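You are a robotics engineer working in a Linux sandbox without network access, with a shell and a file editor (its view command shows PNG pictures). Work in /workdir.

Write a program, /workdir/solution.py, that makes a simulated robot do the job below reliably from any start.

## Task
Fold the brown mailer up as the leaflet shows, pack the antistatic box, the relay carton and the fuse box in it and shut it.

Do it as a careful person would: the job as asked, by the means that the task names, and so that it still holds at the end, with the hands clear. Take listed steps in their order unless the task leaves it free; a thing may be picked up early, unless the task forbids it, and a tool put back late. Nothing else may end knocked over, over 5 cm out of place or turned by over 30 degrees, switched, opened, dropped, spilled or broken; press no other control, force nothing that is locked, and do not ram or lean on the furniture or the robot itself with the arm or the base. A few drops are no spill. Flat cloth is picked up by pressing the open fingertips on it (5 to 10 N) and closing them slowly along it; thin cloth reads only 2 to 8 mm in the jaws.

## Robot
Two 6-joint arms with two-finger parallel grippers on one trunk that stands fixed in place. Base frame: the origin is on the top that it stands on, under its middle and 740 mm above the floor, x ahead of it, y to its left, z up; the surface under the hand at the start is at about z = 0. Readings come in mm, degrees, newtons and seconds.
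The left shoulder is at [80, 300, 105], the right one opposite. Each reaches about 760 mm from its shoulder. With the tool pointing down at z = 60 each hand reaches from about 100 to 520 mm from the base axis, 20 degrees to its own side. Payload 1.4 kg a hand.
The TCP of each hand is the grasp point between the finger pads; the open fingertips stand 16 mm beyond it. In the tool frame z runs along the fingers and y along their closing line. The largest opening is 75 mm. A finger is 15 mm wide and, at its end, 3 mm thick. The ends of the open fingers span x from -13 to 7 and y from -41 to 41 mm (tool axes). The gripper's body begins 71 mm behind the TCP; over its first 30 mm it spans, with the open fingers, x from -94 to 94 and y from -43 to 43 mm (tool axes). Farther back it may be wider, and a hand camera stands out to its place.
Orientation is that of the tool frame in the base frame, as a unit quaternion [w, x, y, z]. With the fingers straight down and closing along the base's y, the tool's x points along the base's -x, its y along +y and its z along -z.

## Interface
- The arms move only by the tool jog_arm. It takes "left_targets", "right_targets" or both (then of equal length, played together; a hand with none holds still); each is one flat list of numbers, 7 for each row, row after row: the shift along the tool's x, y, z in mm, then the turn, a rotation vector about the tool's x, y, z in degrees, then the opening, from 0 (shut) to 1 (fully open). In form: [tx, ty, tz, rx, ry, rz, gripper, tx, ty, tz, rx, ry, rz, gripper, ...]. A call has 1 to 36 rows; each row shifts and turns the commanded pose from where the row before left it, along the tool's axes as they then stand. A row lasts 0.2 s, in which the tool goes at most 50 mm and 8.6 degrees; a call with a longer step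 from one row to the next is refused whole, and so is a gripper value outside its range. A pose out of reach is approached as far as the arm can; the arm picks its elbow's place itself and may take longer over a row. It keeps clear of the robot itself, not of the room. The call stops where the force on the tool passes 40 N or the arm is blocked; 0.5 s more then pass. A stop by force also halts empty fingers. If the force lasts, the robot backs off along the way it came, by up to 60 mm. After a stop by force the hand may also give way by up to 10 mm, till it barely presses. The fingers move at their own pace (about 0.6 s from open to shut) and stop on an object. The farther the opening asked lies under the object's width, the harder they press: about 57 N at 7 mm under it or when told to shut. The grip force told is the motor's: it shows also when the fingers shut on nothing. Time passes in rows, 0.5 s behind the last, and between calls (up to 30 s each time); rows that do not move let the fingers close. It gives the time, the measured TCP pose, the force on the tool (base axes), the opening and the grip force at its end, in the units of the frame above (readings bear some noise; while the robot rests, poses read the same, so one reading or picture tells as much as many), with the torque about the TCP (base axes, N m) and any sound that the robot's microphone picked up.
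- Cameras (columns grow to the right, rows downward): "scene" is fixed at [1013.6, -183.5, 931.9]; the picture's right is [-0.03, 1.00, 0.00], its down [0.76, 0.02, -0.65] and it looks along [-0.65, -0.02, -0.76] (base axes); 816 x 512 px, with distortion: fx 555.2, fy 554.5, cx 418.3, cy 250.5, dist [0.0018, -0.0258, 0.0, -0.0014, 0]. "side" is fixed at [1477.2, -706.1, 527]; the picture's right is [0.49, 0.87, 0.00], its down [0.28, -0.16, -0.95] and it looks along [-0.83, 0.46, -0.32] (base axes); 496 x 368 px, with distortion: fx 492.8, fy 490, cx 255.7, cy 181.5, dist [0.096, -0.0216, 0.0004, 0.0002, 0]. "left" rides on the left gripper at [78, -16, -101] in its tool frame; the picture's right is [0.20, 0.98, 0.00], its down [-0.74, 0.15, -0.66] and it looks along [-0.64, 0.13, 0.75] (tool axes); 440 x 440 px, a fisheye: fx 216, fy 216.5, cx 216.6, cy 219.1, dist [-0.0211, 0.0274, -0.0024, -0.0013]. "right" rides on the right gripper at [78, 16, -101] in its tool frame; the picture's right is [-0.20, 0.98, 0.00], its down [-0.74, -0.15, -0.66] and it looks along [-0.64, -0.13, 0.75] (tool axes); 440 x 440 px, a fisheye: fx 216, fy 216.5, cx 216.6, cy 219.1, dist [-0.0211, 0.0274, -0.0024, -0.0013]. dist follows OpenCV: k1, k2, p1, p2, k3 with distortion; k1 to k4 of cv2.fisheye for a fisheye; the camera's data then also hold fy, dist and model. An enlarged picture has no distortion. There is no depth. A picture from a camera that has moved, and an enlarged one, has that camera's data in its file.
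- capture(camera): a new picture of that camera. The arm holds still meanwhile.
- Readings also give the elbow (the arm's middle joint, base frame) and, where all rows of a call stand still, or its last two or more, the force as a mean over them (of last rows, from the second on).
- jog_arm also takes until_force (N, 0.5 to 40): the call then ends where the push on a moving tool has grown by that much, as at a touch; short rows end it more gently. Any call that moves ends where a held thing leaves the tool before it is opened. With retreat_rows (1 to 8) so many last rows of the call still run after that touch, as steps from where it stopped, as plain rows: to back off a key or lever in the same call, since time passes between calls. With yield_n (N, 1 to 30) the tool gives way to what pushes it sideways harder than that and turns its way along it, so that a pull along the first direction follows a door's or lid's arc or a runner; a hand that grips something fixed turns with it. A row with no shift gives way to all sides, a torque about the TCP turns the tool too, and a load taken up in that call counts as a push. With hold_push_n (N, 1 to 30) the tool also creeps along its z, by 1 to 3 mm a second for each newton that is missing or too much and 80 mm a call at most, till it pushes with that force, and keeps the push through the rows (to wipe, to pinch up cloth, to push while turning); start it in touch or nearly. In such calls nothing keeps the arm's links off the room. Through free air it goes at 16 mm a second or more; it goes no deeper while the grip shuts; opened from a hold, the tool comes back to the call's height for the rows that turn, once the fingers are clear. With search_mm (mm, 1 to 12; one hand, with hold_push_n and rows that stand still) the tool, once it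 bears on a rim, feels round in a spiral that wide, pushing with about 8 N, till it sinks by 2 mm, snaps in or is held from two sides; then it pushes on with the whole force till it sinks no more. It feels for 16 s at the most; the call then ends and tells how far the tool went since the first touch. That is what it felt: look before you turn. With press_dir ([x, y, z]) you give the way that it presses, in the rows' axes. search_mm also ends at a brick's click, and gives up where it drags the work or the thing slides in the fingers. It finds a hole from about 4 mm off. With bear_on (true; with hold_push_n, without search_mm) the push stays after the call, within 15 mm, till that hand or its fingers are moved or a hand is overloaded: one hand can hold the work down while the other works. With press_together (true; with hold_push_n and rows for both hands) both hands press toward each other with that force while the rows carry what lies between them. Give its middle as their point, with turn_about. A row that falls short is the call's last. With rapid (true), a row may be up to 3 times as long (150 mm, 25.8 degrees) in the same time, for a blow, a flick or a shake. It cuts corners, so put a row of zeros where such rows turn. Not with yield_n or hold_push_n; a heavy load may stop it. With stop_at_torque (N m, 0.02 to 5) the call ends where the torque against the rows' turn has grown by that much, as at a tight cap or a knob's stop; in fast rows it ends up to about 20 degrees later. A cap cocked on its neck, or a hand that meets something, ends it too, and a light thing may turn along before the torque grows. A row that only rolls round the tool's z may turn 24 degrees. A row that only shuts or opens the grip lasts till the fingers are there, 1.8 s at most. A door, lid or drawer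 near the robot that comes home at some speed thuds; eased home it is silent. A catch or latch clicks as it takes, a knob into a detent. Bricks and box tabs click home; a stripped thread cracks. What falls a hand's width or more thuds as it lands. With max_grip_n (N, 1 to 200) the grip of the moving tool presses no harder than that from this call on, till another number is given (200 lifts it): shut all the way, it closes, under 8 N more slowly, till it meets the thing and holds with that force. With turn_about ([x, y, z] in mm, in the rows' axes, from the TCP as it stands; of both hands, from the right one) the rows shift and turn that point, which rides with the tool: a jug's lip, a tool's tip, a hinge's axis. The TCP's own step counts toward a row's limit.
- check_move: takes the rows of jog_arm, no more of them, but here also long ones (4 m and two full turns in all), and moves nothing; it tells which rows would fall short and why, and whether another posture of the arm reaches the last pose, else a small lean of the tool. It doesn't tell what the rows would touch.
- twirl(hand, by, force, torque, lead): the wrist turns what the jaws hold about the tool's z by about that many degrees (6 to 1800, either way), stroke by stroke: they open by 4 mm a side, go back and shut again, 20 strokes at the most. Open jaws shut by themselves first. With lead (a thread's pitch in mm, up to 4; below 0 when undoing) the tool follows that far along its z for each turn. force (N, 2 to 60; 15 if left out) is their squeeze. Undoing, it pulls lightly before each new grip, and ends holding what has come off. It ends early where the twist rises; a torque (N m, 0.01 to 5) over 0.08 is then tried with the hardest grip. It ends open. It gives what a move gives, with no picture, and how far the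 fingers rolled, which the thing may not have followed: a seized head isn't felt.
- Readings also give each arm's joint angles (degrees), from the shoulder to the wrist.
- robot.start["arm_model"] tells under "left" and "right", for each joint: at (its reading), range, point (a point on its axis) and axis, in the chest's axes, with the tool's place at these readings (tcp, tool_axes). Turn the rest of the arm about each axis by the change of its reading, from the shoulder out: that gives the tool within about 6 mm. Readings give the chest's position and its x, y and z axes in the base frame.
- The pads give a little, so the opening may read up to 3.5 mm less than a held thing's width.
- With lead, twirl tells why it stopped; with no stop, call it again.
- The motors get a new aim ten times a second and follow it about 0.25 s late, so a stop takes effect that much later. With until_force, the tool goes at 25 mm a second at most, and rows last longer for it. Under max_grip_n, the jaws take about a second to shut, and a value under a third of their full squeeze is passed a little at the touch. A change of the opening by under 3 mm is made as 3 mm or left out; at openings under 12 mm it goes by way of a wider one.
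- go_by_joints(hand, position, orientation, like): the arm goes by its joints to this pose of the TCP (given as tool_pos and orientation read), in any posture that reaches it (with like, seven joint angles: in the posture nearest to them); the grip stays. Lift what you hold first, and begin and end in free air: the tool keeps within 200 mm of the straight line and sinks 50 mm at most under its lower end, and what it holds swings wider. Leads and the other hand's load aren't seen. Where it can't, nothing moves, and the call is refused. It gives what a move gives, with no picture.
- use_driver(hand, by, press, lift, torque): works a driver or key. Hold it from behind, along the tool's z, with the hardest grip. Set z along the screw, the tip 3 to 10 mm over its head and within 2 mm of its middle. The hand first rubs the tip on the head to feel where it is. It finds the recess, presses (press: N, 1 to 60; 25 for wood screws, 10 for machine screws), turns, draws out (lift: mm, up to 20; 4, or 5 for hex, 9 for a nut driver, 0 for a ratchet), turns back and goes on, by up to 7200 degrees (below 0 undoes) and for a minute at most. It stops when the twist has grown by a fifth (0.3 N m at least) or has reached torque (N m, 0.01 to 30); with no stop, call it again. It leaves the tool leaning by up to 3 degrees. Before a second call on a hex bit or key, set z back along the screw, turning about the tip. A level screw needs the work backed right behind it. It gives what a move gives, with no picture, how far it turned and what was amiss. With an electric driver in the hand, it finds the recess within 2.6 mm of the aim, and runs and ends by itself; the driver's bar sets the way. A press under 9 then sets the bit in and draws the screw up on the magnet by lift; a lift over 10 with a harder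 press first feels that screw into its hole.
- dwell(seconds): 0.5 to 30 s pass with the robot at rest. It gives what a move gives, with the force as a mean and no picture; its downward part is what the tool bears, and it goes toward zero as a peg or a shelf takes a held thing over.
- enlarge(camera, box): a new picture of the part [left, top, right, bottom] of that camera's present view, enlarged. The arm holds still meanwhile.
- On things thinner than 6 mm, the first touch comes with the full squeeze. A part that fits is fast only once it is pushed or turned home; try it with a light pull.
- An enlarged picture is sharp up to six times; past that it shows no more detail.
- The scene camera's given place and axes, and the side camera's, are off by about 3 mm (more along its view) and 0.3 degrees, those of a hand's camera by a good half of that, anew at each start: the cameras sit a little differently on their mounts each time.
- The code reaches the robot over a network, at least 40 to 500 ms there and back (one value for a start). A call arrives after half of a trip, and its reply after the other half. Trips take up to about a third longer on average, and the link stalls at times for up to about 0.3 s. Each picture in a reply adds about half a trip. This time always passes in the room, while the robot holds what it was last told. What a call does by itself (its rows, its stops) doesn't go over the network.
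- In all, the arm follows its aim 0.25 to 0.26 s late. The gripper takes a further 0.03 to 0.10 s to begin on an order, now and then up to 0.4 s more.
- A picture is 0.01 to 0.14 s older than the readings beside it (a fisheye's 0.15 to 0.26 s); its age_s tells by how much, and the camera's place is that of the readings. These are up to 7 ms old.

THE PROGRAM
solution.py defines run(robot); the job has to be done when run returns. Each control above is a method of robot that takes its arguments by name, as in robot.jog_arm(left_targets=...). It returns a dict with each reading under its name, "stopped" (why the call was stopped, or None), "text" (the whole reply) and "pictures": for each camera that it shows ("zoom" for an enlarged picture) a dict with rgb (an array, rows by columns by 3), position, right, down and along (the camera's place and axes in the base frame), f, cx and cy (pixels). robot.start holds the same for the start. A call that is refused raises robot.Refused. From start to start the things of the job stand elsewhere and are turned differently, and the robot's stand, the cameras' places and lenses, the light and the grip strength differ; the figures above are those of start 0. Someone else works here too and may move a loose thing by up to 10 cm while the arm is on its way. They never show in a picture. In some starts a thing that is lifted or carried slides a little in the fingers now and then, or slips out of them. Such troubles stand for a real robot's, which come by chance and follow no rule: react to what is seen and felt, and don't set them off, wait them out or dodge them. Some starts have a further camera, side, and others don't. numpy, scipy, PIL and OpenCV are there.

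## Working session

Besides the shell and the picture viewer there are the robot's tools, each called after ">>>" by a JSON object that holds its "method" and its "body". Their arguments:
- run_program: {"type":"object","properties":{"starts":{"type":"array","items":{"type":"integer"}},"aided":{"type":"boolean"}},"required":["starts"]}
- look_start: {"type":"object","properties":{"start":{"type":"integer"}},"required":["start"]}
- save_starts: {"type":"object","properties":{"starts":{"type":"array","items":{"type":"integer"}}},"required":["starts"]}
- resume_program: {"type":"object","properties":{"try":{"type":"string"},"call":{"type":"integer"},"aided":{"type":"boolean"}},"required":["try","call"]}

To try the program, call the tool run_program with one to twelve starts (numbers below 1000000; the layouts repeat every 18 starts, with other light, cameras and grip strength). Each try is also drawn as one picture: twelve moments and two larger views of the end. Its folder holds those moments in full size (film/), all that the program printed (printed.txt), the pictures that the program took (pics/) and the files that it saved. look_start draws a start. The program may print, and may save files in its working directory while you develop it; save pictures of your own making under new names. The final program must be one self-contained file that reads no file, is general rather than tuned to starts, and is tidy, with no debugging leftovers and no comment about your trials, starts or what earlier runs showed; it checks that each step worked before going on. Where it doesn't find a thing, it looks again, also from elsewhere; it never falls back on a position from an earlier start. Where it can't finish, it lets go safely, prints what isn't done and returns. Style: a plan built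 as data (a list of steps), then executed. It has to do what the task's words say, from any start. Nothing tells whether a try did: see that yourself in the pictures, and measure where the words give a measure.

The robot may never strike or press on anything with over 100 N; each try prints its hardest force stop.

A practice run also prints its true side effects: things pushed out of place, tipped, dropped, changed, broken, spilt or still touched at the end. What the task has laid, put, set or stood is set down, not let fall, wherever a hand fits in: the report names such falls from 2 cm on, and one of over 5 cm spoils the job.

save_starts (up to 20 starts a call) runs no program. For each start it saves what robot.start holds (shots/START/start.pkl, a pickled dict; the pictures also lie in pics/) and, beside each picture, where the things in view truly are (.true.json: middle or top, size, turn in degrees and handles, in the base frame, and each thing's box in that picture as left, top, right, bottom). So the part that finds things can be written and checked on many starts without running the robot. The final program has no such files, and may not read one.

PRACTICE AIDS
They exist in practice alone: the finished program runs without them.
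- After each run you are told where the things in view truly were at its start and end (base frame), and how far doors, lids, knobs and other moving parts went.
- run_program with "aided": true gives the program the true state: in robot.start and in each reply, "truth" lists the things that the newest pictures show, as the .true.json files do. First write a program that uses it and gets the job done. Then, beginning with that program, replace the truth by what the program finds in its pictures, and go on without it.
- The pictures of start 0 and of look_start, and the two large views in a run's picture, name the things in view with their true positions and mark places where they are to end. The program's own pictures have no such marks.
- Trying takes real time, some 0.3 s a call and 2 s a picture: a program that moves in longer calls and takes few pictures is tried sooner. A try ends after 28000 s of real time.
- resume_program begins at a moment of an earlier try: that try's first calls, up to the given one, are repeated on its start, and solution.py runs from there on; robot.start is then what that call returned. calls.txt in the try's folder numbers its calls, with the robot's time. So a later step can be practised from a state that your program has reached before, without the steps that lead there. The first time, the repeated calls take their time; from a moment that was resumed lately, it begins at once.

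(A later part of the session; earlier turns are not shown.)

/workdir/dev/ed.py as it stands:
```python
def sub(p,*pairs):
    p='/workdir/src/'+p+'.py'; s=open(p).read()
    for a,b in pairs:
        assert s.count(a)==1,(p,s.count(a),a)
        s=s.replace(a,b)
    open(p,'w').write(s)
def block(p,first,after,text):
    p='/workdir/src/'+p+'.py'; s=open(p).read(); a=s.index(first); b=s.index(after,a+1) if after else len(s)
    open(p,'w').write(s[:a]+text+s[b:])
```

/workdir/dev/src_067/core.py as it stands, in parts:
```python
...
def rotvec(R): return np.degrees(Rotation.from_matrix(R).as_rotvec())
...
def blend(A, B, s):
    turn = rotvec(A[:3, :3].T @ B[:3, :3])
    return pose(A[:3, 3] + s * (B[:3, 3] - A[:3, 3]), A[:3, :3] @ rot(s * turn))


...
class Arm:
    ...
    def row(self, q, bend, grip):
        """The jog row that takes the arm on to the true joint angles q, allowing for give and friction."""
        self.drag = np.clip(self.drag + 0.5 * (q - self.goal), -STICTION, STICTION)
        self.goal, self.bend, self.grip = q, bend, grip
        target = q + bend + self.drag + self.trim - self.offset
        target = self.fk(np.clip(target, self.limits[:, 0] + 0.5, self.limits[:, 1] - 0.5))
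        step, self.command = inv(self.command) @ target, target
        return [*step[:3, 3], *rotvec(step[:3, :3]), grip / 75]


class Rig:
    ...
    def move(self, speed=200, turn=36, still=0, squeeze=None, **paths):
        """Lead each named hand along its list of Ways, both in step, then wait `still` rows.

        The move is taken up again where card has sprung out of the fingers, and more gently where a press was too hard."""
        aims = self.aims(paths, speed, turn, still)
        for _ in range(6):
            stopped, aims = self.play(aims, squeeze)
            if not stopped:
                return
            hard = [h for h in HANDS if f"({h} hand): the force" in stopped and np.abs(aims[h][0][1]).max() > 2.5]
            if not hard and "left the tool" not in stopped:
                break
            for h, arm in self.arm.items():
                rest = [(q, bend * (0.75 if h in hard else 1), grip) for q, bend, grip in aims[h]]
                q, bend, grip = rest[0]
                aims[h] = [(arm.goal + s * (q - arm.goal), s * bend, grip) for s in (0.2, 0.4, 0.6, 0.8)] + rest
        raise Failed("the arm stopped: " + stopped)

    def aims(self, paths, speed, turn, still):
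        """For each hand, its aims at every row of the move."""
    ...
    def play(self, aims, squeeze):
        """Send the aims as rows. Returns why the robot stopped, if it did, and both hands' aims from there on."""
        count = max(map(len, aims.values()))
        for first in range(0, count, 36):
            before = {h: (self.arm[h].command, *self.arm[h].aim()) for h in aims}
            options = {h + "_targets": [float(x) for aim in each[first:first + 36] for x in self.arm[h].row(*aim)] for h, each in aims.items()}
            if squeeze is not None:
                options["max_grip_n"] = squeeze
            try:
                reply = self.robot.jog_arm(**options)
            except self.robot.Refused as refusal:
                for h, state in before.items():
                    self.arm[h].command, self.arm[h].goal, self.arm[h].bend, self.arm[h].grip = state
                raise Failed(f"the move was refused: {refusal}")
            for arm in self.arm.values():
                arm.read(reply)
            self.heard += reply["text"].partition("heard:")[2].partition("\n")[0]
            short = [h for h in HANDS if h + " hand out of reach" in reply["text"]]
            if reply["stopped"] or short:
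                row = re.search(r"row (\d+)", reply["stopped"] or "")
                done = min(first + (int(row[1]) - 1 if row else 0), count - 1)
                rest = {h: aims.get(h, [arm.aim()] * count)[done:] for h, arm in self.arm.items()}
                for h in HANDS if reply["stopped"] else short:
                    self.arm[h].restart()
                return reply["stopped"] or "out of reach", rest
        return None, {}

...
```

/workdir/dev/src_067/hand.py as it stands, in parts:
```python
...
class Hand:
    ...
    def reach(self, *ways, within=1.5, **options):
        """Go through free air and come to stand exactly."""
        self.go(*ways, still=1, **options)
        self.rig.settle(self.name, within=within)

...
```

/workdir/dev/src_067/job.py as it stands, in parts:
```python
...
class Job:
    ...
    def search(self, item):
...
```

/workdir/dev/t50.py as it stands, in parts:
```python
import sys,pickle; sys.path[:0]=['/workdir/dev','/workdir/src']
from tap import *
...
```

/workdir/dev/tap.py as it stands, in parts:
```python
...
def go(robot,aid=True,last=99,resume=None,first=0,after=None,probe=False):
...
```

```bash
cd /workdir; cat > dev/sh.sh <<'E'
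#!/bin/bash
# sh.sh RUN FROMSTEP TOSTEP PATTERN START... : compact log lines
r=$1; a=$2; b=$3; p=$4; shift 4
for s in "$@"; do echo "== $s"; sed -n "/^#$a /,/^#$b /p" runs/${r}_start$s/out.txt | grep -E "$p" | sed -E 's/ (t|I)[+-]=[0-9]+//g; s/(fold [0-9]+)\.[0-9]+/\1/; s/ c[0-9]+ / /; s/^ +\. //' | cut -c1-${W:-150} | head -${N:-40}; done
E
chmod +x dev/sh.sh; N=12 dev/sh.sh 067 25 26 '\. (lid|fold)' 43 44 47 48 50 51 53 | sed -E 's/ F[-0-9.,\/]+//'; for s in 42 43 44 46 47 48 50 51 53; do echo $s $(sed -n '/^#22/,/^#25/p' runs/067_start$s/out.txt | grep ' look' | sed -E 's/.*err//' | tr '\n' '|'); done
```

```text
== 43
lid r(4,13,196) e(2,-2,11) o70.0 g0 N17/4 L=11 (1.0,1.5,-0.2)
fold 57 r(5,22,197) e(2,-1,8) o60.0 g0 N18/1 L=9 (1.0,1.5,-0.2)
fold 72 r(5,20,184) e(2,-1,-1) o56.0 g1 N17/2 L=19 T=60 (1.0,1.5,-0.2)
fold 87 r(2,20,181) e(0,-1,1) o51.0 g0 N17/3 L=24 T=60 (1.0,1.5,-0.2)
fold 102 r(5,29,162) e(3,8,-14) o43.0 g0 N18/2 L=29 (1.0,1.5,-0.2)
fold 117 r(5,28,163) e(3,5,-8) o34.0 g0 N16/3 L=28 (1.0,1.5,-0.2)
fold 120 r(6,28,163) e(3,4,-8) o30.0 g0 N17/2 L=27 (1.0,1.5,-0.2)
lid 26 r(3,13,161) e(1,4,-3) o26.8 g0 N18/3 L=35 (0.0,1.5,-0.2)
lid 35 r(2,-4,154) e(0,2,1) o26.8 g0 N16/3 L=44 (0.1,0.5,0.8)
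lid 43 r(3,-15,152) e(0,1,10) o26.5 g0 N17/5 L=47 W+=95 (-1.7,-4.6,2.8)
lid 52 r(-1,-39,133) e(-4,-12,5) o26.8 g0 N1/3 L=61 (0.9,-15.5,2.8)
lid 61 r(-2,-47,120) e(-4,-12,8) o26.8 g0 N3/6 L=70 (0.9,-15.5,2.8)
== 44
lid l(1,14,192) e(-1,-1,6) o71.0 g0 N3/18 L=14 (-1.0,1.9,0.1)
fold 54 l(0,23,194) e(-2,-1,4) o61.0 g0 N1/18 L=12 (-1.0,1.9,0.1)
fold 72 l(5,21,183) e(2,0,-1) o56.1 g0 N2/18 L=19 T=59 (-1.0,1.9,0.1)
fold 87 l(3,17,182) e(1,-3,1) o51.2 g1 N2/17 L=22 T=63 (-1.0,1.9,0.1)
fold 102 l(2,16,181) e(-0,-5,5) o43.3 g1 N3/17 L=27 T=64 (-1.0,1.9,0.1)
fold 117 l(5,36,159) e(3,12,-13) o34.2 g0 N2/19 L=28 (-1.0,1.9,0.1)
fold 120 l(5,34,159) e(3,10,-13) o29.1 g0 N3/18 L=28 (-1.0,1.9,0.1)
lid 26 l(6,15,158) e(4,6,-5) o29.1 g0 N4/17 L=35 (1.8,-5.2,-3.9)
lid 35 l(3,-3,153) e(1,2,1) o29.1 g0 N3/18 L=44 (2.7,-7.2,-4.9)
lid 43 l(3,-13,151) e(1,3,9) o28.8 g0 N5/17 L=47 (3.6,-11.2,-6.9)
lid 52 l(-3,-38,134) e(-5,-11,6) o29.1 g0 N3/1 L=61 (1.3,-21.2,-10.9)
lid 61 l(-3,-45,124) e(-5,-10,12) o29.1 g0 N2/1 L=68 (1.3,-21.2,-10.9)
== 47
lid l(4,11,191) e(2,-4,6) o71.0 g0 N5/17 L=14 (-0.3,1.7,0.1)
fold 55 l(3,21,194) e(0,-2,4) o61.0 g0 N1/18 L=12 (-0.3,1.7,0.1)
fold 72 l(3,19,186) e(0,-2,1) o56.2 g1 N2/18 L=14 T=71 (-0.3,1.7,0.1)
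fold 87 l(2,17,182) e(-0,-4,2) o51.4 g0 N2/17 L=16 T=82 (-0.3,1.7,0.1)
fold 102 l(2,17,181) e(-0,-5,5) o44.0 g1 N4/17 L=16 T=93 (-0.3,1.7,0.1)
fold 117 l(1,19,176) e(-1,-5,4) o34.4 g1 N4/17 L=17 T=113 (-0.3,1.7,0.1)
fold 120 l(1,19,176) e(-1,-5,5) o29.6 g1 N6/17 L=17 T=116 (-0.3,1.7,0.1)
lid 26 l(1,6,169) e(-1,-3,6) o27.0 g2 N4/18 L=24 T=121 (-0.3,1.7,0.1)
lid 35 l(1,-9,158) e(-1,-3,5) o27.0 g2 N4/17 L=34 T=122 (-0.3,1.7,0.1)
lid 43 l(1,-20,146) e(-1,-4,5) o27.0 g2 N5/17 L=42 T=122 (-0.3,1.7,0.1)
lid 52 l(5,-14,118) e(2,13,-10) o27.4 g5 N3/2 L=59 T=118 (2.7,29.7,1.1)
lid 61 l(5,-21,107) e(3,14,-5) o27.4 g4 N4/1 L=66 T=117 (2.7,29.7,1.1)
== 48
lid r(2,12,192) e(0,-4,6) o72.0 g0 N14/2 L=17 (-0.7,0.1,0.4)
fold 52 r(2,20,195) e(-0,-4,5) o61.9 g0 N16/1 L=15 (-0.7,0.1,0.4)
fold 72 r(5,20,185) e(2,-1,0) o56.2 g1 N16/2 L=22 T=59 (-0.7,0.1,0.4)
fold 87 r(4,19,181) e(2,-2,1) o51.1 g0 N17/3 L=27 T=59 (-0.7,0.1,0.4)
fold 102 r(2,16,179) e(-1,-6,4) o43.4 g1 N16/4 L=32 (-0.7,0.1,0.4)
fold 117 r(8,38,153) e(6,14,-19) o34.3 g0 N17/4 L=30 (-0.7,0.1,0.4)
fold 120 r(7,35,153) e(5,11,-18) o29.0 g0 N16/3 L=30 (-0.7,0.1,0.4)
lid 26 r(4,12,163) e(1,3,0) o29.0 g0 N16/8 L=36 (-1.7,-2.9,2.4)
lid 35 r(1,-3,157) e(-1,3,4) o29.0 g0 N15/5 L=44 (-1.7,-2.9,2.4)
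lid 43 r(3,-12,157) e(0,4,15) o28.8 g0 N16/10 L=45 (-2.8,-9.8,5.4)
lid 52 r(-1,-40,129) e(-4,-14,1) o29.0 g0 N2/3 L=64 (-1.9,-18.9,8.4)
lid 61 r(-1,-45,117) e(-3,-11,4) o29.3 g0 N2/3 L=72 (-1.9,-18.9,8.4)
== 50
lid r(0,12,191) e(-2,-5,5) o72.1 g0 N18/5 L=16 T=55 (1.0,0.9,0.4)
fold 51 r(1,20,194) e(-2,-3,4) o62.2 g0 N18/1 L=13 T=56 (1.0,0.9,0.4)
fold 72 r(3,16,187) e(0,-5,2) o56.1 g1 N19/2 L=18 T=68 (1.0,0.9,0.4)
fold 87 r(2,15,183) e(-0,-6,3) o51.3 g1 N18/3 L=19 T=79 (1.0,0.9,0.4)
fold 102 r(2,14,182) e(-1,-8,6) o42.5 g1 N18/5 L=19 T=92 (1.0,0.9,0.4)
fold 117 r(1,15,180) e(-1,-9,8) o33.7 g1 N18/5 L=19 T=106 (1.0,0.9,0.4)
fold 120 r(1,19,179) e(-1,-5,8) o28.6 g3 N18/5 L=18 T=115 (1.0,0.9,0.4)
lid r(0,10,188) e(-2,-5,5) o69.0 g0 N18/4 L=16 (0.5,0.8,-0.3)
fold 63 r(-1,18,191) e(-3,-4,4) o59.2 g0 N17/2 L=14 (0.5,0.8,0.7)
fold 72 r(2,20,185) e(0,-1,0) o56.1 g1 N17/2 L=14 T=78 (0.5,0.8,0.7)
fold 87 r(2,18,181) e(-0,-3,1) o51.3 g1 N17/2 L=15 T=90 (0.5,0.8,0.7)
fold 102 r(1,18,180) e(-1,-3,4) o43.9 g1 N17/6 L=16 T=100 (0.5,0.8,0.7)
== 51
lid r(3,14,192) e(1,-2,6) o71.0 g0 N18/5 L=15 (-1.8,3.0,0.3)
fold 54 r(3,23,195) e(0,-1,5) o61.2 g0 N18/1 L=13 (-1.8,2.0,0.3)
fold 72 r(3,19,186) e(0,-2,1) o56.2 g1 N18/2 L=15 T=72 (-1.8,2.0,0.3)
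fold 87 r(2,17,183) e(-0,-4,3) o51.4 g1 N17/3 L=17 T=81 (-1.8,2.0,0.3)
fold 102 r(2,16,181) e(-0,-6,5) o43.4 g0 N19/4 L=18 T=93 (-1.8,2.0,0.3)
fold 117 r(1,16,179) e(-1,-7,7) o35.3 g1 N18/4 L=19 T=105 (-1.8,2.0,0.3)
fold 120 r(0,18,178) e(-2,-6,7) o29.5 g2 N18/5 L=18 T=112 (-1.8,2.0,0.3)
lid 26 r(0,6,170) e(-2,-3,7) o26.9 g2 N17/5 L=26 T=118 (-1.8,3.0,0.3)
lid 35 r(1,-9,158) e(-2,-4,5) o26.9 g2 N18/5 L=35 T=119 (-1.8,3.0,0.3)
lid 43 r(1,-20,145) e(-2,-4,4) o26.9 g2 N18/5 L=44 T=119 (-1.8,3.0,0.3)
lid 52 r(7,-8,114) e(5,19,-13) o27.1 g4 N2/3 L=62 T=115 (-6.0,39.0,-1.7)
lid 61 r(6,-17,107) e(4,17,-5) o26.9 g3 N1/2 L=66 T=108 (-4.0,38.0,-1.7)
== 53
lid r(2,13,192) e(-0,-3,6) o71.0 g0 N18/4 L=14 W-=92 (-0.4,1.8,-0.4)
fold 54 r(1,21,194) e(-1,-3,5) o60.9 g0 N17/2 L=12 W-=92 T=58 (-0.4,1.8,-0.4)
fold 72 r(2,19,187) e(0,-2,3) o56.0 g1 N18/2 L=14 W-=92 T=72 (-0.4,1.8,-0.4)
fold 87 r(2,17,183) e(-0,-4,3) o51.4 g1 N18/3 L=16 W-=92 T=84 (-0.4,1.8,-0.4)
fold 102 r(2,16,181) e(-0,-5,6) o44.1 g1 N17/5 L=16 W-=92 T=95 (-0.4,1.8,-0.4)
fold 117 r(1,19,176) e(-1,-4,4) o34.3 g1 N17/5 L=16 W-=92 T=116 (-0.4,1.8,-0.4)
fold 120 r(1,20,176) e(-1,-4,5) o29.7 g1 N18/5 L=16 W-=92 T=120 (-0.4,1.8,-0.4)
lid 26 r(1,8,168) e(-1,-1,5) o26.9 g2 N18/5 L=24 W-=92 T=126 (-0.4,1.8,-0.4)
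lid 35 r(2,-7,157) e(-1,-2,4) o26.9 g2 N18/4 L=33 W-=92 T=126 (-0.4,1.8,-0.4)
lid 43 r(1,-19,144) e(-1,-3,3) o26.9 g2 N17/4 L=42 W-=92 T=126 (-0.4,1.8,-0.4)
lid 52 r(5,-14,120) e(3,12,-7) o27.6 g4 N2/4 L=57 W-=92 T=124 (-3.6,23.8,-2.4)
lid 61 r(6,-22,108) e(4,12,-4) o27.3 g4 N2/2 L=64 W-=92 T=124 (-3.6,23.8,-2.4)
42 (-1.0,-2.3,0.1) L=-20[-16] T=53[53]|(-1.8,-2.1,0.2) W+=94[92]|(-1.2,-1.9,0.2) W-=90[92]|
43 (-1.8,-1.1,0.3) L=-22[-18] T=58[56]|(-2.2,-1.7,-0.1) W+=92[92]|(-1.0,-1.5,0.2) W-=86[89]|
44 (1.1,-2.2,0.6) L=-21[-16] T=55[55]|(0.0,-1.1,0.1) W-=99[93]|(1.0,-1.9,-0.1) W+=95[94]|
46 (-0.9,-1.3,0.7) L=-20[-16] T=58[57]|(-0.1,-2.0,0.8) W+=94[93]|(-0.8,-2.1,0.0) W-=91[92]|
47 (0.7,-3.4,-0.1) L=-15[-13] T=58[56]|(-0.8,-1.7,-0.0) W-=95[93]|(0.3,-1.7,-0.1) W+=94[92]|
48 (0.0,-0.7,-0.1) L=-17[-16] T=54[54]|(-0.1,-1.0,-0.1) W+=94[93]|(0.7,-0.1,-0.4) W-=97[95]|
50 (-0.8,-0.8,0.4) L=-18[-17] T=52[56]|(-1.6,-1.1,0.2) W+=96[97]|(-1.0,-0.9,-0.4) W-=94[93]|
51 (-0.4,-2.3,-0.8) L=-17[-14] T=54[56]|(1.7,-2.5,-0.1) W+=91[90]|(2.8,-3.1,-0.3) W-=89[91]|
53 (-1.1,-1.1,0.8) L=-16[-14] T=56[55]|(-0.2,-1.7,0.8) W+=92[92]|(0.4,-1.8,0.4) W-=88[92]|
```

```bash
cd /workdir; N=12 dev/sh.sh 067 22 23 '\. (tuck (90|115)|pinch)|look' 42 43 44 46 47 48 51 | sed -E 's/ F[-0-9.,\/]+//'; W=230 N=60 dev/sh.sh 067 3 4 '.' 49;  W=200 N=60 dev/sh.sh 067 7 9 '.' 52
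```

```text
== 42
pinch r(67,127,221) e(-1,-3,1) o2.2 g52 N16/1 L=-21 (1.1,3.0,-0.1)
tuck 90 r(68,63,208) e(-0,-8,5) o2.2 g52 N16/1 B=90 L=-7 T=78 (2.1,3.9,-1.1)
tuck 115 r(68,62,195) e(0,-7,7) o2.2 g52 N17/4 B=90 L=-7 T=105 (2.1,3.9,-1.1)
 look35 0.84 t=1110 M=(367,25,91) moved(0.1,0.7,0.1) err(-1.0,-2.3,0.1) L=-20[-16] T=53[53]
== 43
pinch r(67,124,225) e(-1,-3,4) o2.0 g60 N16/2 W+=0 (0.9,-0.4,1.4)
tuck 90 r(66,59,207) e(-2,-11,4) o2.0 g60 N17/2 L=-14 W+=0 T=85 (1.8,2.6,-0.6)
tuck 115 r(66,59,190) e(-2,-10,2) o2.0 g60 N16/3 L=-15 W+=0 T=112 (1.8,2.6,-0.6)
 look35 0.81 t=1044 M=(361,38,90) moved(0.0,-0.4,0.6) err(-1.8,-1.1,0.3) L=-22[-18] T=58[56]
== 44
pinch l(67,128,221) e(-1,-1,0) o2.2 g60 N2/17 W-=0 W+=7 (0.4,2.1,-0.6)
tuck 90 l(66,62,207) e(-2,-8,4) o2.1 g60 N2/18 W-=0 L=-12 T=83 W+=7 (-0.6,4.1,0.4)
tuck 115 l(66,61,190) e(-2,-8,2) o2.1 g60 N2/17 W-=0 L=-12 T=109 W+=7 (-0.6,4.1,0.4)
 look33 0.88 t=945 M=(366,-30,90) moved(0.5,0.9,0.0) err(1.1,-2.2,0.6) L=-21[-16] T=55[55]
== 46
pinch r(67,130,220) e(-1,-3,1) o2.3 g58 N17/2 (1.2,1.2,0.1)
tuck 90 r(70,65,205) e(2,-5,2) o2.1 g58 N17/2 L=-12 T=85 (0.2,2.2,0.1)
tuck 115 r(69,66,191) e(1,-3,3) o2.1 g58 N18/1 L=-13 T=111 (0.2,2.2,0.1)
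 look32 0.86 t=1043 M=(373,37,91) moved(0.3,-0.1,0.8) err(-0.9,-1.3,0.7) L=-20[-16] T=58[57]
== 47
pinch l(67,117,225) e(-1,-1,-0) o2.2 g55 N1/17 W-=0 (0.3,3.3,-0.3)
tuck 90 l(66,63,206) e(-2,-7,3) o2.2 g55 N2/17 W-=0 L=-11 T=84 (-0.7,4.3,0.7)
tuck 115 l(67,62,190) e(-1,-7,2) o2.2 g56 N4/17 W-=0 L=-11 T=109 (-0.7,4.3,0.7)
 look33 0.86 t=1042 M=(367,-41,89) moved(-0.0,0.9,0.6) err(0.7,-3.4,-0.1) L=-15[-13] T=58[56]
== 48
pinch r(68,129,222) e(1,-2,2) o2.2 g53 N15/1 (0.7,-0.3,0.9)
tuck 90 r(68,62,208) e(0,-8,5) o2.2 g53 N16/2 L=-8 T=79 (1.7,1.7,-0.1)
tuck 115 r(68,62,195) e(0,-7,7) o2.2 g53 N15/4 L=-9 T=106 (1.7,1.7,-0.1)
 look35 0.76 t=1133 M=(361,39,90) moved(0.7,1.0,-0.2) err(0.0,-0.7,-0.1) L=-17[-16] T=54[54]
== 51
pinch r(67,121,225) e(-1,-3,2) o2.4 g57 N17/1 (0.6,2.3,-0.0)
tuck 90 r(69,64,208) e(1,-6,5) o2.2 g57 N16/3 L=-12 T=83 (0.6,3.3,-0.0)
tuck 115 r(69,64,193) e(1,-5,5) o2.2 g57 N17/2 L=-12 T=110 (0.6,3.3,-0.0)
 look33 0.81 t=999 M=(370,36,91) moved(0.2,-0.1,0.2) err(-0.4,-2.3,-0.8) L=-17[-14] T=54[56]
== 49
#3 pry up a lid wing t=147
pry down r(-135,206,2) e(-1,-1,-0) o67.8 g0 F-100.7,205.3,2.8/-168.4,206.4,1.7 N1/22  (0.0,0.0,0.0)
pry shut r(-133,207,2) e(1,0,-0) o58.1 g8 F-103.6,206.0,2.8/-161.7,207.1,1.3 N1/20  (2.0,-0.3,0.0)
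  NOTE right hand out of reach, approached as far as the arm can: row 1 (row 1: the arm can't take that pose from this posture; short by 0.0 mm and 4.0 degrees)
pry up a lid wing: the arm stopped: out of reach
 look7 0.90 t=191 M=(388,-71,100) moved(-3.2,-1.6,1.5) err(0.1,-0.1,0.5) W+=1[0]
  REFUSED jog_arm row 1 steps farther than a row can; nothing moved
pry up a lid wing: the move was refused: row 1 steps farther than a row can; nothing moved
 look8 0.89 t=204 M=(388,-71,100) moved(0.0,-0.8,0.0) err(0.1,-0.9,0.5) W+=1[0]
pry down r(-134,206,2) e(-1,0,-0) o67.1 g0 F-100.0,205.2,2.9/-167.0,206.6,1.3 N1/19  (-0.1,0.9,-0.5)
pry shut r(-134,205,2) e(-1,-0,-0) o58.7 g6 F-104.4,204.9,2.6/-163.1,205.9,1.1 N1/19  (3.0,1.3,-0.5)
  NOTE right hand out of reach, approached as far as the arm can: row 1 (row 1: the arm can't take that pose from this posture; short by 0.0 mm and 4.0 degrees)
pry up a lid wing: the arm stopped: out of reach
 look9 0.88 t=241 M=(390,-72,101) moved(-2.0,-0.9,1.2) err(-0.9,-1.9,0.7) W+=1[0]
FAILED pry up a lid wing
== 52
#7 raise the front wall t=389
front 16 l(30,-121,23) e(2,4,4) o0.0 g39 N10/21 F=29 (1.4,1.2,0.3)
front 35 l(31,-117,30) e(3,-3,-5) o0.0 g38 N8/22 F=36 (1.4,1.2,0.3)
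front 44 l(31,-112,36) e(3,-4,-6) o0.0 g38 N12/22 F=43 (1.4,1.2,0.3)
front 53 l(31,-106,43) e(3,-6,-2) o0.0 g38 N12/22 F=52 (1.4,1.2,0.3)
front 64 l(32,-98,49) e(4,-7,-1) o0.0 g39 N10/21 F=61 (1.4,1.2,0.3)
front 75 l(31,-83,56) e(3,-2,2) o0.0 g38 N9/21 F=76 (1.4,1.2,0.3)
front 93 l(31,-55,56) e(3,9,-1) o0.0 g39 N5/21 F=102 (1.4,2.2,0.3)
front 125 l(32,-26,41) e(4,10,-6) o0.0 g38 N4/20 F=135 (1.4,2.2,0.3)
  NOTE stopped in row 23 (left hand): the arm was blocked (hand on something outside); the commanded pose is now the measured one
raise the front wall: the arm stopped: stopped in row 23 (left hand): the arm was blocked (hand on something outside); the commanded pose is now the measured one
  NOTE left hand out of reach, approached as far as the arm can: row 14 (row 14: joint 4 at its end (1 is at the shoulder); short by 12.0 mm and 6.0 degrees)
raise the front wall: the arm stopped: out of reach
front 18 l(29,-85,29) e(1,34,11) o0.0 g35 N2/20 F=86 FE+=-30 FE-=-30 (4.0,73.2,17.3)
front 74 l(32,-56,53) e(4,25,-2) o0.0 g36 N4/19 F=86 FE+=-30 FE-=-30 (4.0,73.2,17.3)
front 124 l(43,3,33) e(15,39,-15) o0.0 g35 N2/19 F=86 FE+=-30 FE-=-30 (4.0,73.2,17.3)
press l(65,24,-0) e(37,42,-28) o0.0 g35 N15/21 F=94 FE+=-30 FE-=-30 (4.0,74.2,17.3)
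 look13 0.83 t=495 M=(217,34,107) moved(2.0,74.2,17.8) err(-1.0,0.3,0.5) F=86[86] FE+=-30[-30] FE-=-30[-30]
#8 push the mailer out t=495
push the mailer out: the hands can't slide the mailer from where it lies
 look14 0.83 t=515 M=(218,34,107) moved(-0.2,-0.9,-0.0) err(-1.2,-0.6,0.5)
push the mailer out: the hands can't slide the mailer from where it lies
 look15 0.83 t=530 M=(218,34,107) moved(-0.1,0.1,-0.0) err(-1.2,-0.6,0.5)
push the mailer out: the hands can't slide the mailer from where it lies
 look16 0.83 t=545 M=(218,34,107) moved(-0.1,-0.1,-0.0) err(-1.3,-0.7,0.4)
FAILED push the mailer out
```

```bash
cd /workdir; sed -n '111,120p' runs/067_start49/calls.txt | cut -c1-400; grep -n "c11[0-9] " runs/067_start49/out.txt | cut -c1-250; grep -h "out of reach, app" runs/06[5-7]*/out.txt | cut -c1-220; for s in 42 43 47 51; do grep -B2 -A8 "out of reach, app" runs/067_start$s/out.txt | sed -E 's/ F[-0-9.,\/]+//' | cut -c1-110 | grep -v NOTE | head -12; done
```

```text
111 165.4 s jog_arm
112 166.4 s jog_arm
113 173.2 s jog_arm
114 175.2 s jog_arm
115 176.1 s jog_arm
116 177.4 s jog_arm
117 178.7 s jog_arm
118 179.6 s jog_arm
119 180.4 s jog_arm
120 181.2 s jog_arm
21:   . pry down c112 r(-135,206,2) e(-1,-1,-0) o67.8 g0 F-100.7,205.3,2.8/-168.4,206.4,1.7 N1/22  (0.0,0.0,0.0)
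22:   . pry shut c113 r(-133,207,2) e(1,0,-0) o58.1 g8 F-103.6,206.0,2.8/-161.7,207.1,1.3 N1/20  (2.0,-0.3,0.0)
23:  NOTE c114 right hand out of reach, approached as far as the arm can: row 1 (row 1: the arm can't take that pose from this posture; short by 0.0 mm and 4.0 degrees)
  NOTE c146 right hand out of reach, approached as far as the arm can: row 1 (row 1: the arm can't take that pose from this posture; short by 0.0 mm and 3.0 degrees)
  NOTE c143 left hand out of reach, approached as far as the arm can: row 1 (row 1: the arm can't take that pose from this posture; short by 0.0 mm and 5.0 degrees)
  NOTE c430 left hand out of reach, approached as far as the arm can: row 1 (row 1: the arm can't take that pose from this posture; short by 0.0 mm and 6.0 degrees)
  NOTE c262 left hand out of reach, approached as far as the arm can: row 1 (row 1: the arm can't take that pose from this posture; short by 0.0 mm and 4.0 degrees)
  NOTE c203 right hand out of reach, approached as far as the arm can: row 1 (row 1: the arm can't take that pose from this posture; short by 0.0 mm and 3.0 degrees)
  NOTE c114 right hand out of reach, approached as far as the arm can: row 1 (row 1: the arm can't take that pose from this posture; short by 0.0 mm and 4.0 degrees)
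  NOTE c154 right hand out of reach, approached as far as the arm can: row 1 (row 1: the arm can't take that pose from this posture; short by 0.0 mm and 4.0 degrees)
  NOTE c205 left hand out of reach, approached as far as the arm can: row 1 (row 1: the arm can't take that pose from this posture; short by 0.0 mm and 4.0 degrees)
  NOTE c241 left hand out of reach, approached as far as the arm can: row 14 (row 14: joint 4 at its end (1 is at the shoulder); short by 12.0 mm and 6.0 degrees)
   . pry 12 c140 l(-141,206,14) e(2,-1,1) o52.1 g12 N19/2 W-=12 (-4.3,2.5,1.0)
   . pry 62 c141 l(-123,213,32) e(6,6,-0) o51.8 g11 N25/0 W-=62 (-2.5,3.7,2.0)
pry up a lid wing: the arm stopped: out of reach
 look8 0.87 t=266 M=(386,63,81) moved(0.2,-2.6,-1.9) err(-1.0,-0.8,0.1) W-=31[29]
#4 raise the back wall c158 t=266
   . pinch c164 r(109,199,25) e(-4,1,1) o2.2 g52 N19/0 W-=54 (1.0,0.8,-0.1)
   . roll 45 c165 r(120,149,100) e(1,0,-6) o2.2 g52 N18/4 B=31 L=14 (-1.0,-5.6,1.9)
   . roll 90 c166 r(126,70,133) e(2,6,-1) o2.2 g52 N18/3 B=31 W-=6 L=12 (-1.0,-5.6,1.9)
   . roll 135 c167 r(122,-22,105) e(-1,1,7) o2.2 g52 N19/2 B=31 W-=-9 L=12 (-1.0,-5.6,1.9)
   . roll 170 c168 r(119,-56,59) e(-2,5,24) o2.2 g52 N19/8 BE+=-7 B=31 BE-=-6 W-=-20 L=12 (-1.0,-5.6,1.9)
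--
   . pry down c428 l(223,-38,-2) e(1,-0,-0) o74.9 g0 N19/2 I-=99 t-=80 (1.5,2.1,-0.1)
   . pry 12 c259 l(55,-111,2) e(-2,2,2) o61.5 g12 N19/0 F=11 W+=0 T=0 (1.7,-10.6,-1.8)
   . pry 37 c260 l(56,-102,17) e(-1,6,4) o61.5 g13 N23/0 F=36 W+=0 T=0 (1.7,-10.6,-1.8)
pry up the front wall: the arm stopped: out of reach
 look13 0.83 t=454 M=(308,35,90) moved(-1.4,-0.9,2.4) err(-1.6,-2.1,0.2) F=10[9]
#7 raise the front wall c277 t=454
   . front 13 c286 l(29,-123,20) e(1,3,4) o0.0 g46 N13/23 F=25 W+=0 T=0 (1.6,2.1,-0.2)
   . front 32 c287 l(30,-118,27) e(2,-1,-5) o0.0 g46 N11/22 F=33 W+=0 T=0 (1.6,3.1,-0.2)
   . front 42 c288 l(33,-113,32) e(5,-4,-8) o0.0 g46 N11/21 F=36 W+=0 T=0 (2.5,4.1,0.8)
   . front 48 c289 l(32,-109,38) e(4,-6,-5) o0.0 g46 N10/23 F=43 W+=0 T=0 (2.5,4.1,0.8)
   . front 57 c290 l(32,-102,45) e(4,-5,-3) o0.0 g46 N9/21 F=51 W+=0 T=0 (2.5,4.1,0.8)
   . pry 12 c200 r(59,-101,5) e(-1,2,1) o64.0 g8 N0/21 F=12 (0.4,-1.2,0.2)
   . pry 37 c201 r(58,-93,18) e(-2,5,1) o64.0 g8 N1/23 F=36 (0.4,-1.2,0.2)
pry up the front wall: the arm stopped: out of reach
 look12 0.82 t=410 M=(277,-33,88) moved(-1.1,15.1,-3.4) err(-0.9,-1.8,0.4) F=13[12]
#7 raise the front wall c218 t=410
   . front 16 c226 r(27,-124,23) e(-1,3,4) o0.0 g42 N21/12 F=26 (0.9,1.8,-0.4)
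   . front 34 c227 r(28,-119,31) e(-0,-1,-5) o0.0 g42 N20/11 F=34 (0.9,1.8,-0.4)
   . front 45 c228 r(29,-115,37) e(1,-6,-7) o0.0 g42 N22/12 F=40 (0.9,2.8,-0.4)
   . front 52 c229 r(29,-109,43) e(1,-8,-3) o0.0 g41 N21/11 F=47 (0.9,2.8,-0.4)
   . front 61 c230 r(29,-102,50) e(1,-8,-1) o0.0 g42 N21/6 F=55 (0.9,2.8,-0.4)
   . pry 12 c202 l(56,-101,6) e(-1,2,1) o64.6 g12 N19/1 F=11 (-0.7,-0.1,0.3)
   . pry 37 c203 l(55,-92,19) e(-2,6,1) o64.6 g11 N21/1 F=36 (-0.7,-0.1,0.3)
pry up the front wall: the arm stopped: out of reach
 look11 0.85 t=382 M=(284,35,91) moved(-0.2,14.3,2.5) err(1.0,-1.6,-0.8) F=11[11]
#7 raise the front wall c220 t=382
   . front 18 c231 l(28,-125,26) e(0,3,5) o0.0 g42 N10/19 F=28 (-1.1,1.6,0.8)
   . front 37 c232 l(32,-118,33) e(4,-1,-6) o0.0 g42 N12/18 F=35 (-0.1,3.6,1.8)
   . front 47 c233 l(33,-113,38) e(5,-8,-5) o0.0 g42 N11/20 F=40 (-0.1,4.6,1.8)
   . front 54 c234 l(33,-108,44) e(5,-8,-3) o0.0 g42 N4/19 F=46 (-0.1,4.6,1.8)
   . front 62 c235 l(33,-101,51) e(5,-8,-1) o0.0 g42 N9/20 F=55 (-0.1,4.6,1.8)
```

```bash
cd /workdir; sed -n '226,262p' runs/067_start52/calls.txt | tr '\n' ';'; ls runs/067_start52/film; grep "c230 " runs/067_start52/out.txt; grep -h "blocked" runs/06[5-7]*/out.txt | cut -c1-150
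```

```text
226 413.1 s jog_arm;227 414.3 s jog_arm;228 415.6 s jog_arm;229 417.4 s jog_arm;230 423.3 s jog_arm;231 424.2 s jog_arm;232 426.0 s jog_arm;233 427.4 s jog_arm;234 428.5 s jog_arm;235 430.1 s jog_arm;236 431.0 s jog_arm;237 432.8 s jog_arm;238 434.2 s jog_arm;239 435.1 s jog_arm;240 436.7 s jog_arm;241 440.3 s jog_arm;242 441.2 s jog_arm;243 442.8 s jog_arm;244 443.9 s jog_arm;245 444.9 s jog_arm;246 445.9 s jog_arm;247 446.8 s jog_arm;248 448.4 s jog_arm;249 449.7 s jog_arm;250 450.7 s jog_arm;251 451.6 s jog_arm;252 456.0 s jog_arm;253 457.2 s jog_arm;254 458.4 s jog_arm;255 459.5 s jog_arm;256 462.1 s jog_arm;257 466.5 s jog_arm;258 467.6 s jog_arm;259 468.8 s jog_arm;260 469.9 s jog_arm;261 472.3 s jog_arm;262 474.0 s jog_arm;00_0s.png
01_15s.png
02_50s.png
03_73s.png
04_106s.png
05_138s.png
06_175s.png
07_215s.png
08_301s.png
09_383s.png
10_503s.png
11_546s.png
  NOTE c230 stopped in row 23 (left hand): the arm was blocked (hand on something outside); the commanded pose is now the measured one
  NOTE c729 stopped in row 7 (left hand): the arm was blocked (hand on something outside); the commanded pose is now the measured one
roll a side wall over and lock it: the arm stopped: stopped in row 7 (left hand): the arm was blocked (hand on something outside); the commanded pose 
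  NOTE c230 stopped in row 23 (left hand): the arm was blocked (hand on something outside); the commanded pose is now the measured one
raise the front wall: the arm stopped: stopped in row 23 (left hand): the arm was blocked (hand on something outside); the commanded pose is now the m
```

View /workdir/runs/067_start52/film.png

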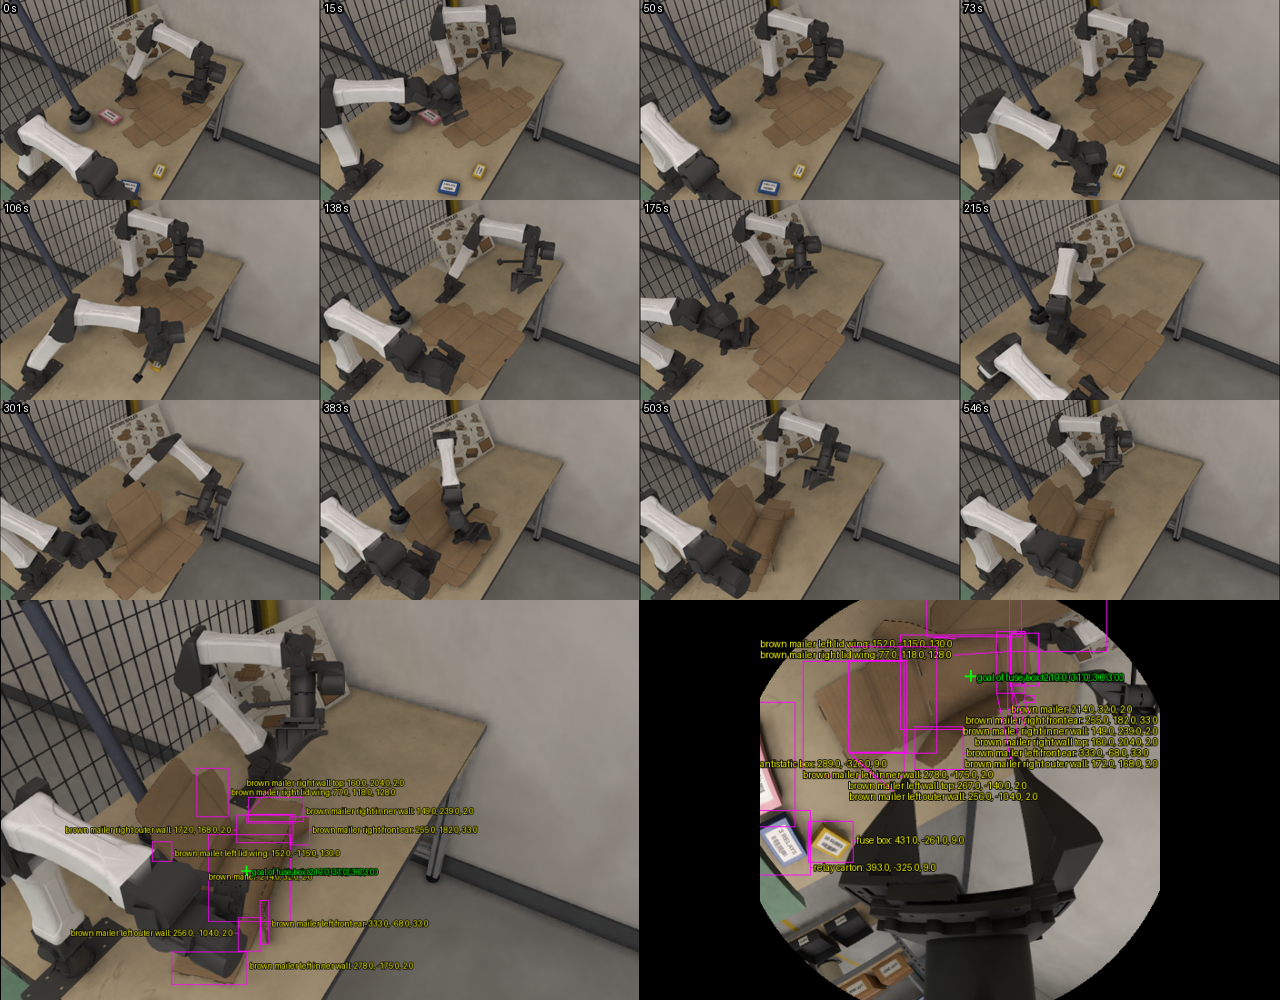

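```bash
cd /workdir; N=3 dev/sh.sh 067 7 8 '\. (press|front 1[1-9][0-9])|look' 42 43 44 45 46 47 48 50 51 53 | sed -E 's/ F[-0-9.,\/]+//; s/ (W[+-]|T)=0//g' | cut -c1-120; W=170 N=14 dev/sh.sh 067 0 1 '.' 45;  W=170 N=30 dev/sh.sh 067 19 22 '.' 45
```

```text
== 42
front 120 l(31,-30,41) e(3,9,-8) o0.0 g36 N6/19 F=134 (2.4,4.9,1.9)
press l(35,-31,20) e(7,-13,-7) o0.0 g36 N17/20 FE+=-18 F=143 FE-=-18 (2.4,4.9,1.9)
 look13 0.81 t=463 M=(290,33,91) moved(0.6,4.5,2.0) err(-1.9,-0.4,0.1) F=83[83] FE+=-6[-6] FE-=-7[-6]
== 43
front 118 l(30,-35,44) e(2,5,-6) o0.0 g45 N5/22 F=121 (2.5,4.1,0.8)
press l(38,-30,18) e(10,-12,-10) o0.0 g46 N18/23 F=142 FE+=-16 FE-=-16 (2.5,4.1,0.8)
 look14 0.86 t=498 M=(303,35,91) moved(0.1,4.7,0.8) err(-1.5,-1.4,0.1) F=82[81] T=-11[0] FE+=-4[-4] FE-=-3[-4]
== 44
front 126 r(28,-24,45) e(0,8,-3) o0.0 g44 N20/5 F=134 (0.6,2.2,-0.5)
press r(32,-19,24) e(4,-1,-3) o0.0 g44 N22/17 F=148 FE-=-31 FE+=-31 (0.6,3.2,-0.5)
 look13 0.85 t=392 M=(288,-36,89) moved(-0.4,1.6,-0.4) err(0.0,-1.6,0.1) F=86[85] FE+=-14[-14] FE-=-15[-14]
== 45
front 113 r(32,-35,49) e(4,10,-4) o0.0 g40 N21/2 F=128 (-0.1,3.1,-0.2)
press r(36,-18,20) e(8,-0,-7) o0.0 g41 N21/15 FE+=-72 F=159 FE-=-72 (-0.1,3.1,-0.2)
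 look10 0.85 t=345 M=(295,-33,92) moved(0.0,1.6,-0.1) err(0.1,-1.5,0.1) F=89[89] FE+=-38[-36] FE-=-35[-36]
== 46
front 122 l(31,-31,39) e(3,6,-9) o0.0 g37 N5/22 F=134 (1.1,3.2,-0.3)
press l(34,-27,21) e(6,-9,-6) o0.0 g37 N18/22 F=148 FE+=-32 FE-=-32 (1.1,3.2,-0.3)
 look11 0.85 t=391 M=(296,32,88) moved(0.8,2.4,0.3) err(-0.3,-0.9,0.6) F=86[85] FE+=-15[-14] FE-=-15[-14]
== 47
front 125 r(29,-29,43) e(1,6,-5) o0.0 g42 N22/7 F=133 (0.9,2.8,-0.4)
press r(34,-25,22) e(6,-7,-5) o0.0 g41 N21/17 FE+=-27 F=146 FE-=-27 (0.9,2.8,-0.4)
 look13 0.81 t=459 M=(275,-33,87) moved(-0.1,1.9,-0.5) err(0.0,-0.9,-0.1) F=85[84] FE+=-12[-11] FE-=-13[-11]
== 48
front 138 l(28,-29,37) e(0,-3,-2) o0.0 g39 N7/21 F=136 FE-=-2 FE+=-2 (0.4,2.7,1.6)
press l(34,-28,19) e(6,-10,-9) o0.0 g39 N17/20 F=147 FE-=-28 FE+=-28 (0.4,2.7,1.6)
 look13 0.84 t=432 M=(296,31,90) moved(1.0,2.8,1.0) err(0.5,-0.9,-0.6) F=85[84] FE+=-12[-12] FE-=-12[-12]
== 50
front 139 l(27,-30,37) e(-1,-5,-0) o0.0 g40 N9/21 F=136 FE+=-3 FE-=-3 W-=7 (1.5,2.2,0.6)
press l(31,-27,21) e(3,-9,-6) o0.0 g40 N18/22 F=148 FE+=-29 FE-=-29 W-=7 (1.5,2.2,0.6)
 look13 0.81 t=418 M=(296,34,89) moved(0.7,1.3,0.4) err(-0.7,-0.9,-0.3) F=86[85] T=-7[0] FE+=-12[-12] FE-=-13[-12]
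== 51
front 137 l(32,-27,40) e(4,-1,0) o0.0 g42 N8/19 F=136 FE+=-2 (-0.1,4.6,1.8)
press l(36,-23,23) e(8,-5,-4) o0.0 g42 N17/19 F=146 FE+=-27 FE-=-27 (-0.1,4.6,1.8)
 look12 0.82 t=432 M=(280,36,93) moved(1.1,4.3,1.9) err(1.1,-0.3,0.1) F=85[84] FE+=-10[-10] FE-=-11[-10]
== 53
front 138 l(28,-27,40) e(0,-1,1) o0.0 g40 N9/21 FE+=-5 F=138 FE-=-5 (1.1,3.0,0.3)
press l(31,-23,19) e(3,-5,-9) o0.0 g40 N16/22 FE+=-56 F=155 FE-=-56 (1.1,3.0,0.3)
 look11 0.85 t=345 M=(294,33,89) moved(0.7,1.3,0.4) err(-0.4,-1.7,0.0) F=89[88] FE+=-32[-32] FE-=-32[-32]
== 45
#0 set the things aside t=28
  spot antis right 1 542,-207,9,-95,0 (2.2,-2.3,-0.1)
  spot relay right 1 662,-416,9,52,0 (-1.2,-8.3,-0.6)
  NOTE stopped in row 6 (right hand): the force on the tool passed its limit at 40 N (the readings are from after the stop); the commanded pose is now the measured one
#1 slide the blank in front of the robot t=79
== 45
#19 pack the antistatic box t=716
  spot antis right 1 279,-548,9,165,0 (1.7,1.4,-0.1)
  spot antis right 1 341,-77,12,-91,0 (6.4,-2.3,-0.9)
 look23 0.83 t=763 M=(371,-40,89) moved(-1.7,-1.2,-0.3) err(-0.2,-4.8,-0.3)
#20 pack the relay carton t=763
  spot relay right 1 662,-416,9,52,0 (-2.7,-2.8,-5.0)
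  spot relay right 1 662,-416,9,52,0 (-6.0,-8.1,-0.9)
  NOTE stopped in row 6 (right hand): the force on the tool passed its limit at 40 N (the readings are from after the stop); the commanded pose is now the measured one
 look26 0.83 t=796 M=(371,-40,89) moved(-0.2,0.2,-0.1) err(-0.4,-4.5,-0.3)
  spot relay right 1 662,-416,9,52,0 (-2.3,-3.5,-4.9)
  spot relay right 1 662,-416,9,52,0 (-4.9,-7.7,-1.9)
 look29 0.83 t=820 M=(370,-40,89) moved(-0.2,0.4,0.1) err(-0.6,-4.1,-0.3)
  spot relay right 1 662,-416,9,52,0 (-2.3,-4.4,-2.8)
  spot relay right 1 662,-416,9,52,0 (-4.2,-8.0,-1.1)
 look32 0.81 t=850 M=(370,-40,89) moved(0.2,0.1,-0.0) err(-0.4,-4.0,-0.3)
  spot relay right 1 662,-416,9,52,0 (-3.0,-4.0,-2.4)
  spot relay right 1 662,-416,9,52,0 (-4.1,-7.8,-1.3)
 look35 0.82 t=878 M=(370,-40,89) moved(0.0,0.1,0.0) err(-0.4,-3.9,-0.3)
  spot relay right 1 662,-416,9,52,0 (-3.0,-3.0,-4.9)
  spot relay right 1 662,-416,9,52,0 (-4.1,-8.3,-1.7)
 look38 0.83 t=906 M=(370,-39,89) moved(0.3,-0.0,-0.0) err(-0.1,-3.9,-0.3)
FAILED pack the relay carton
```

```bash
cd /workdir; export OMP_NUM_THREADS=1 OPENBLAS_NUM_THREADS=1; cat > /tmp/e2.py <<'E'
import sys; sys.path.insert(0,'/workdir/dev')
from ed import *
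sub('core',("        step, self.command = inv(self.command) @ target, target\n",
"        step = inv(self.command) @ target\n"
"        step = blend(np.eye(4), step, 1 / max(1, np.linalg.norm(step[:3, 3]) / 49, np.linalg.norm(rotvec(step[:3, :3])) / 8.5))\n"
"        self.command = self.command @ step\n"),
('''short = [h for h in HANDS if h + " hand out of reach" in reply["text"]]''',
 '''short = [h for h in HANDS if re.search(h + r" hand out of reach.*short by [1-9]", reply["text"])]'''),
('''hard = [h for h in HANDS if f"({h} hand): the force" in stopped and np.abs(aims[h][0][1]).max() > 2.5]''',
 '''hard = [h for h in HANDS if re.search(rf"\\({h} hand\\): the (force|arm was blocked)", stopped) and np.abs(aims[h][0][1]).max() > 2.5]'''))
E
python3 /tmp/e2.py; grep -n "^#[03] " runs/067_start49/out.txt runs/067_start45/out.txt; cat > solution.py <<'E'
import sys; sys.path.insert(0,'/workdir/dev')
import tap
from tap import *
def run(robot):
    jog=robot.jog_arm
    class R:
        start,Refused=robot.start,robot.Refused
        def __getattr__(s,n): return getattr(robot,n)
        def jog_arm(s,**kw):
            r=jog(**kw)
            if 'out of reach' in r['text']:
                print({k:np.round(v,2).tolist() for k,v in kw.items()}); print(r['text'].split('truth')[0][:1500])
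            return r
    def after(j):
        for a in j.rig.arm.values(): D=inv(a.command)@a.measured; print('drift',D[:3,3],rotvec(D[:3,:3]),a.trim)
    go(R(),aid=False,resume='067',last=3,after=after)
E
```

```text
runs/067_start49/out.txt:5:#0 set the things aside c19 t=23
runs/067_start49/out.txt:20:#3 pry up a lid wing c107 t=147
runs/067_start45/out.txt:6:#0 set the things aside c23 t=28
runs/067_start45/out.txt:17:#3 pry up a lid wing c89 t=119
```

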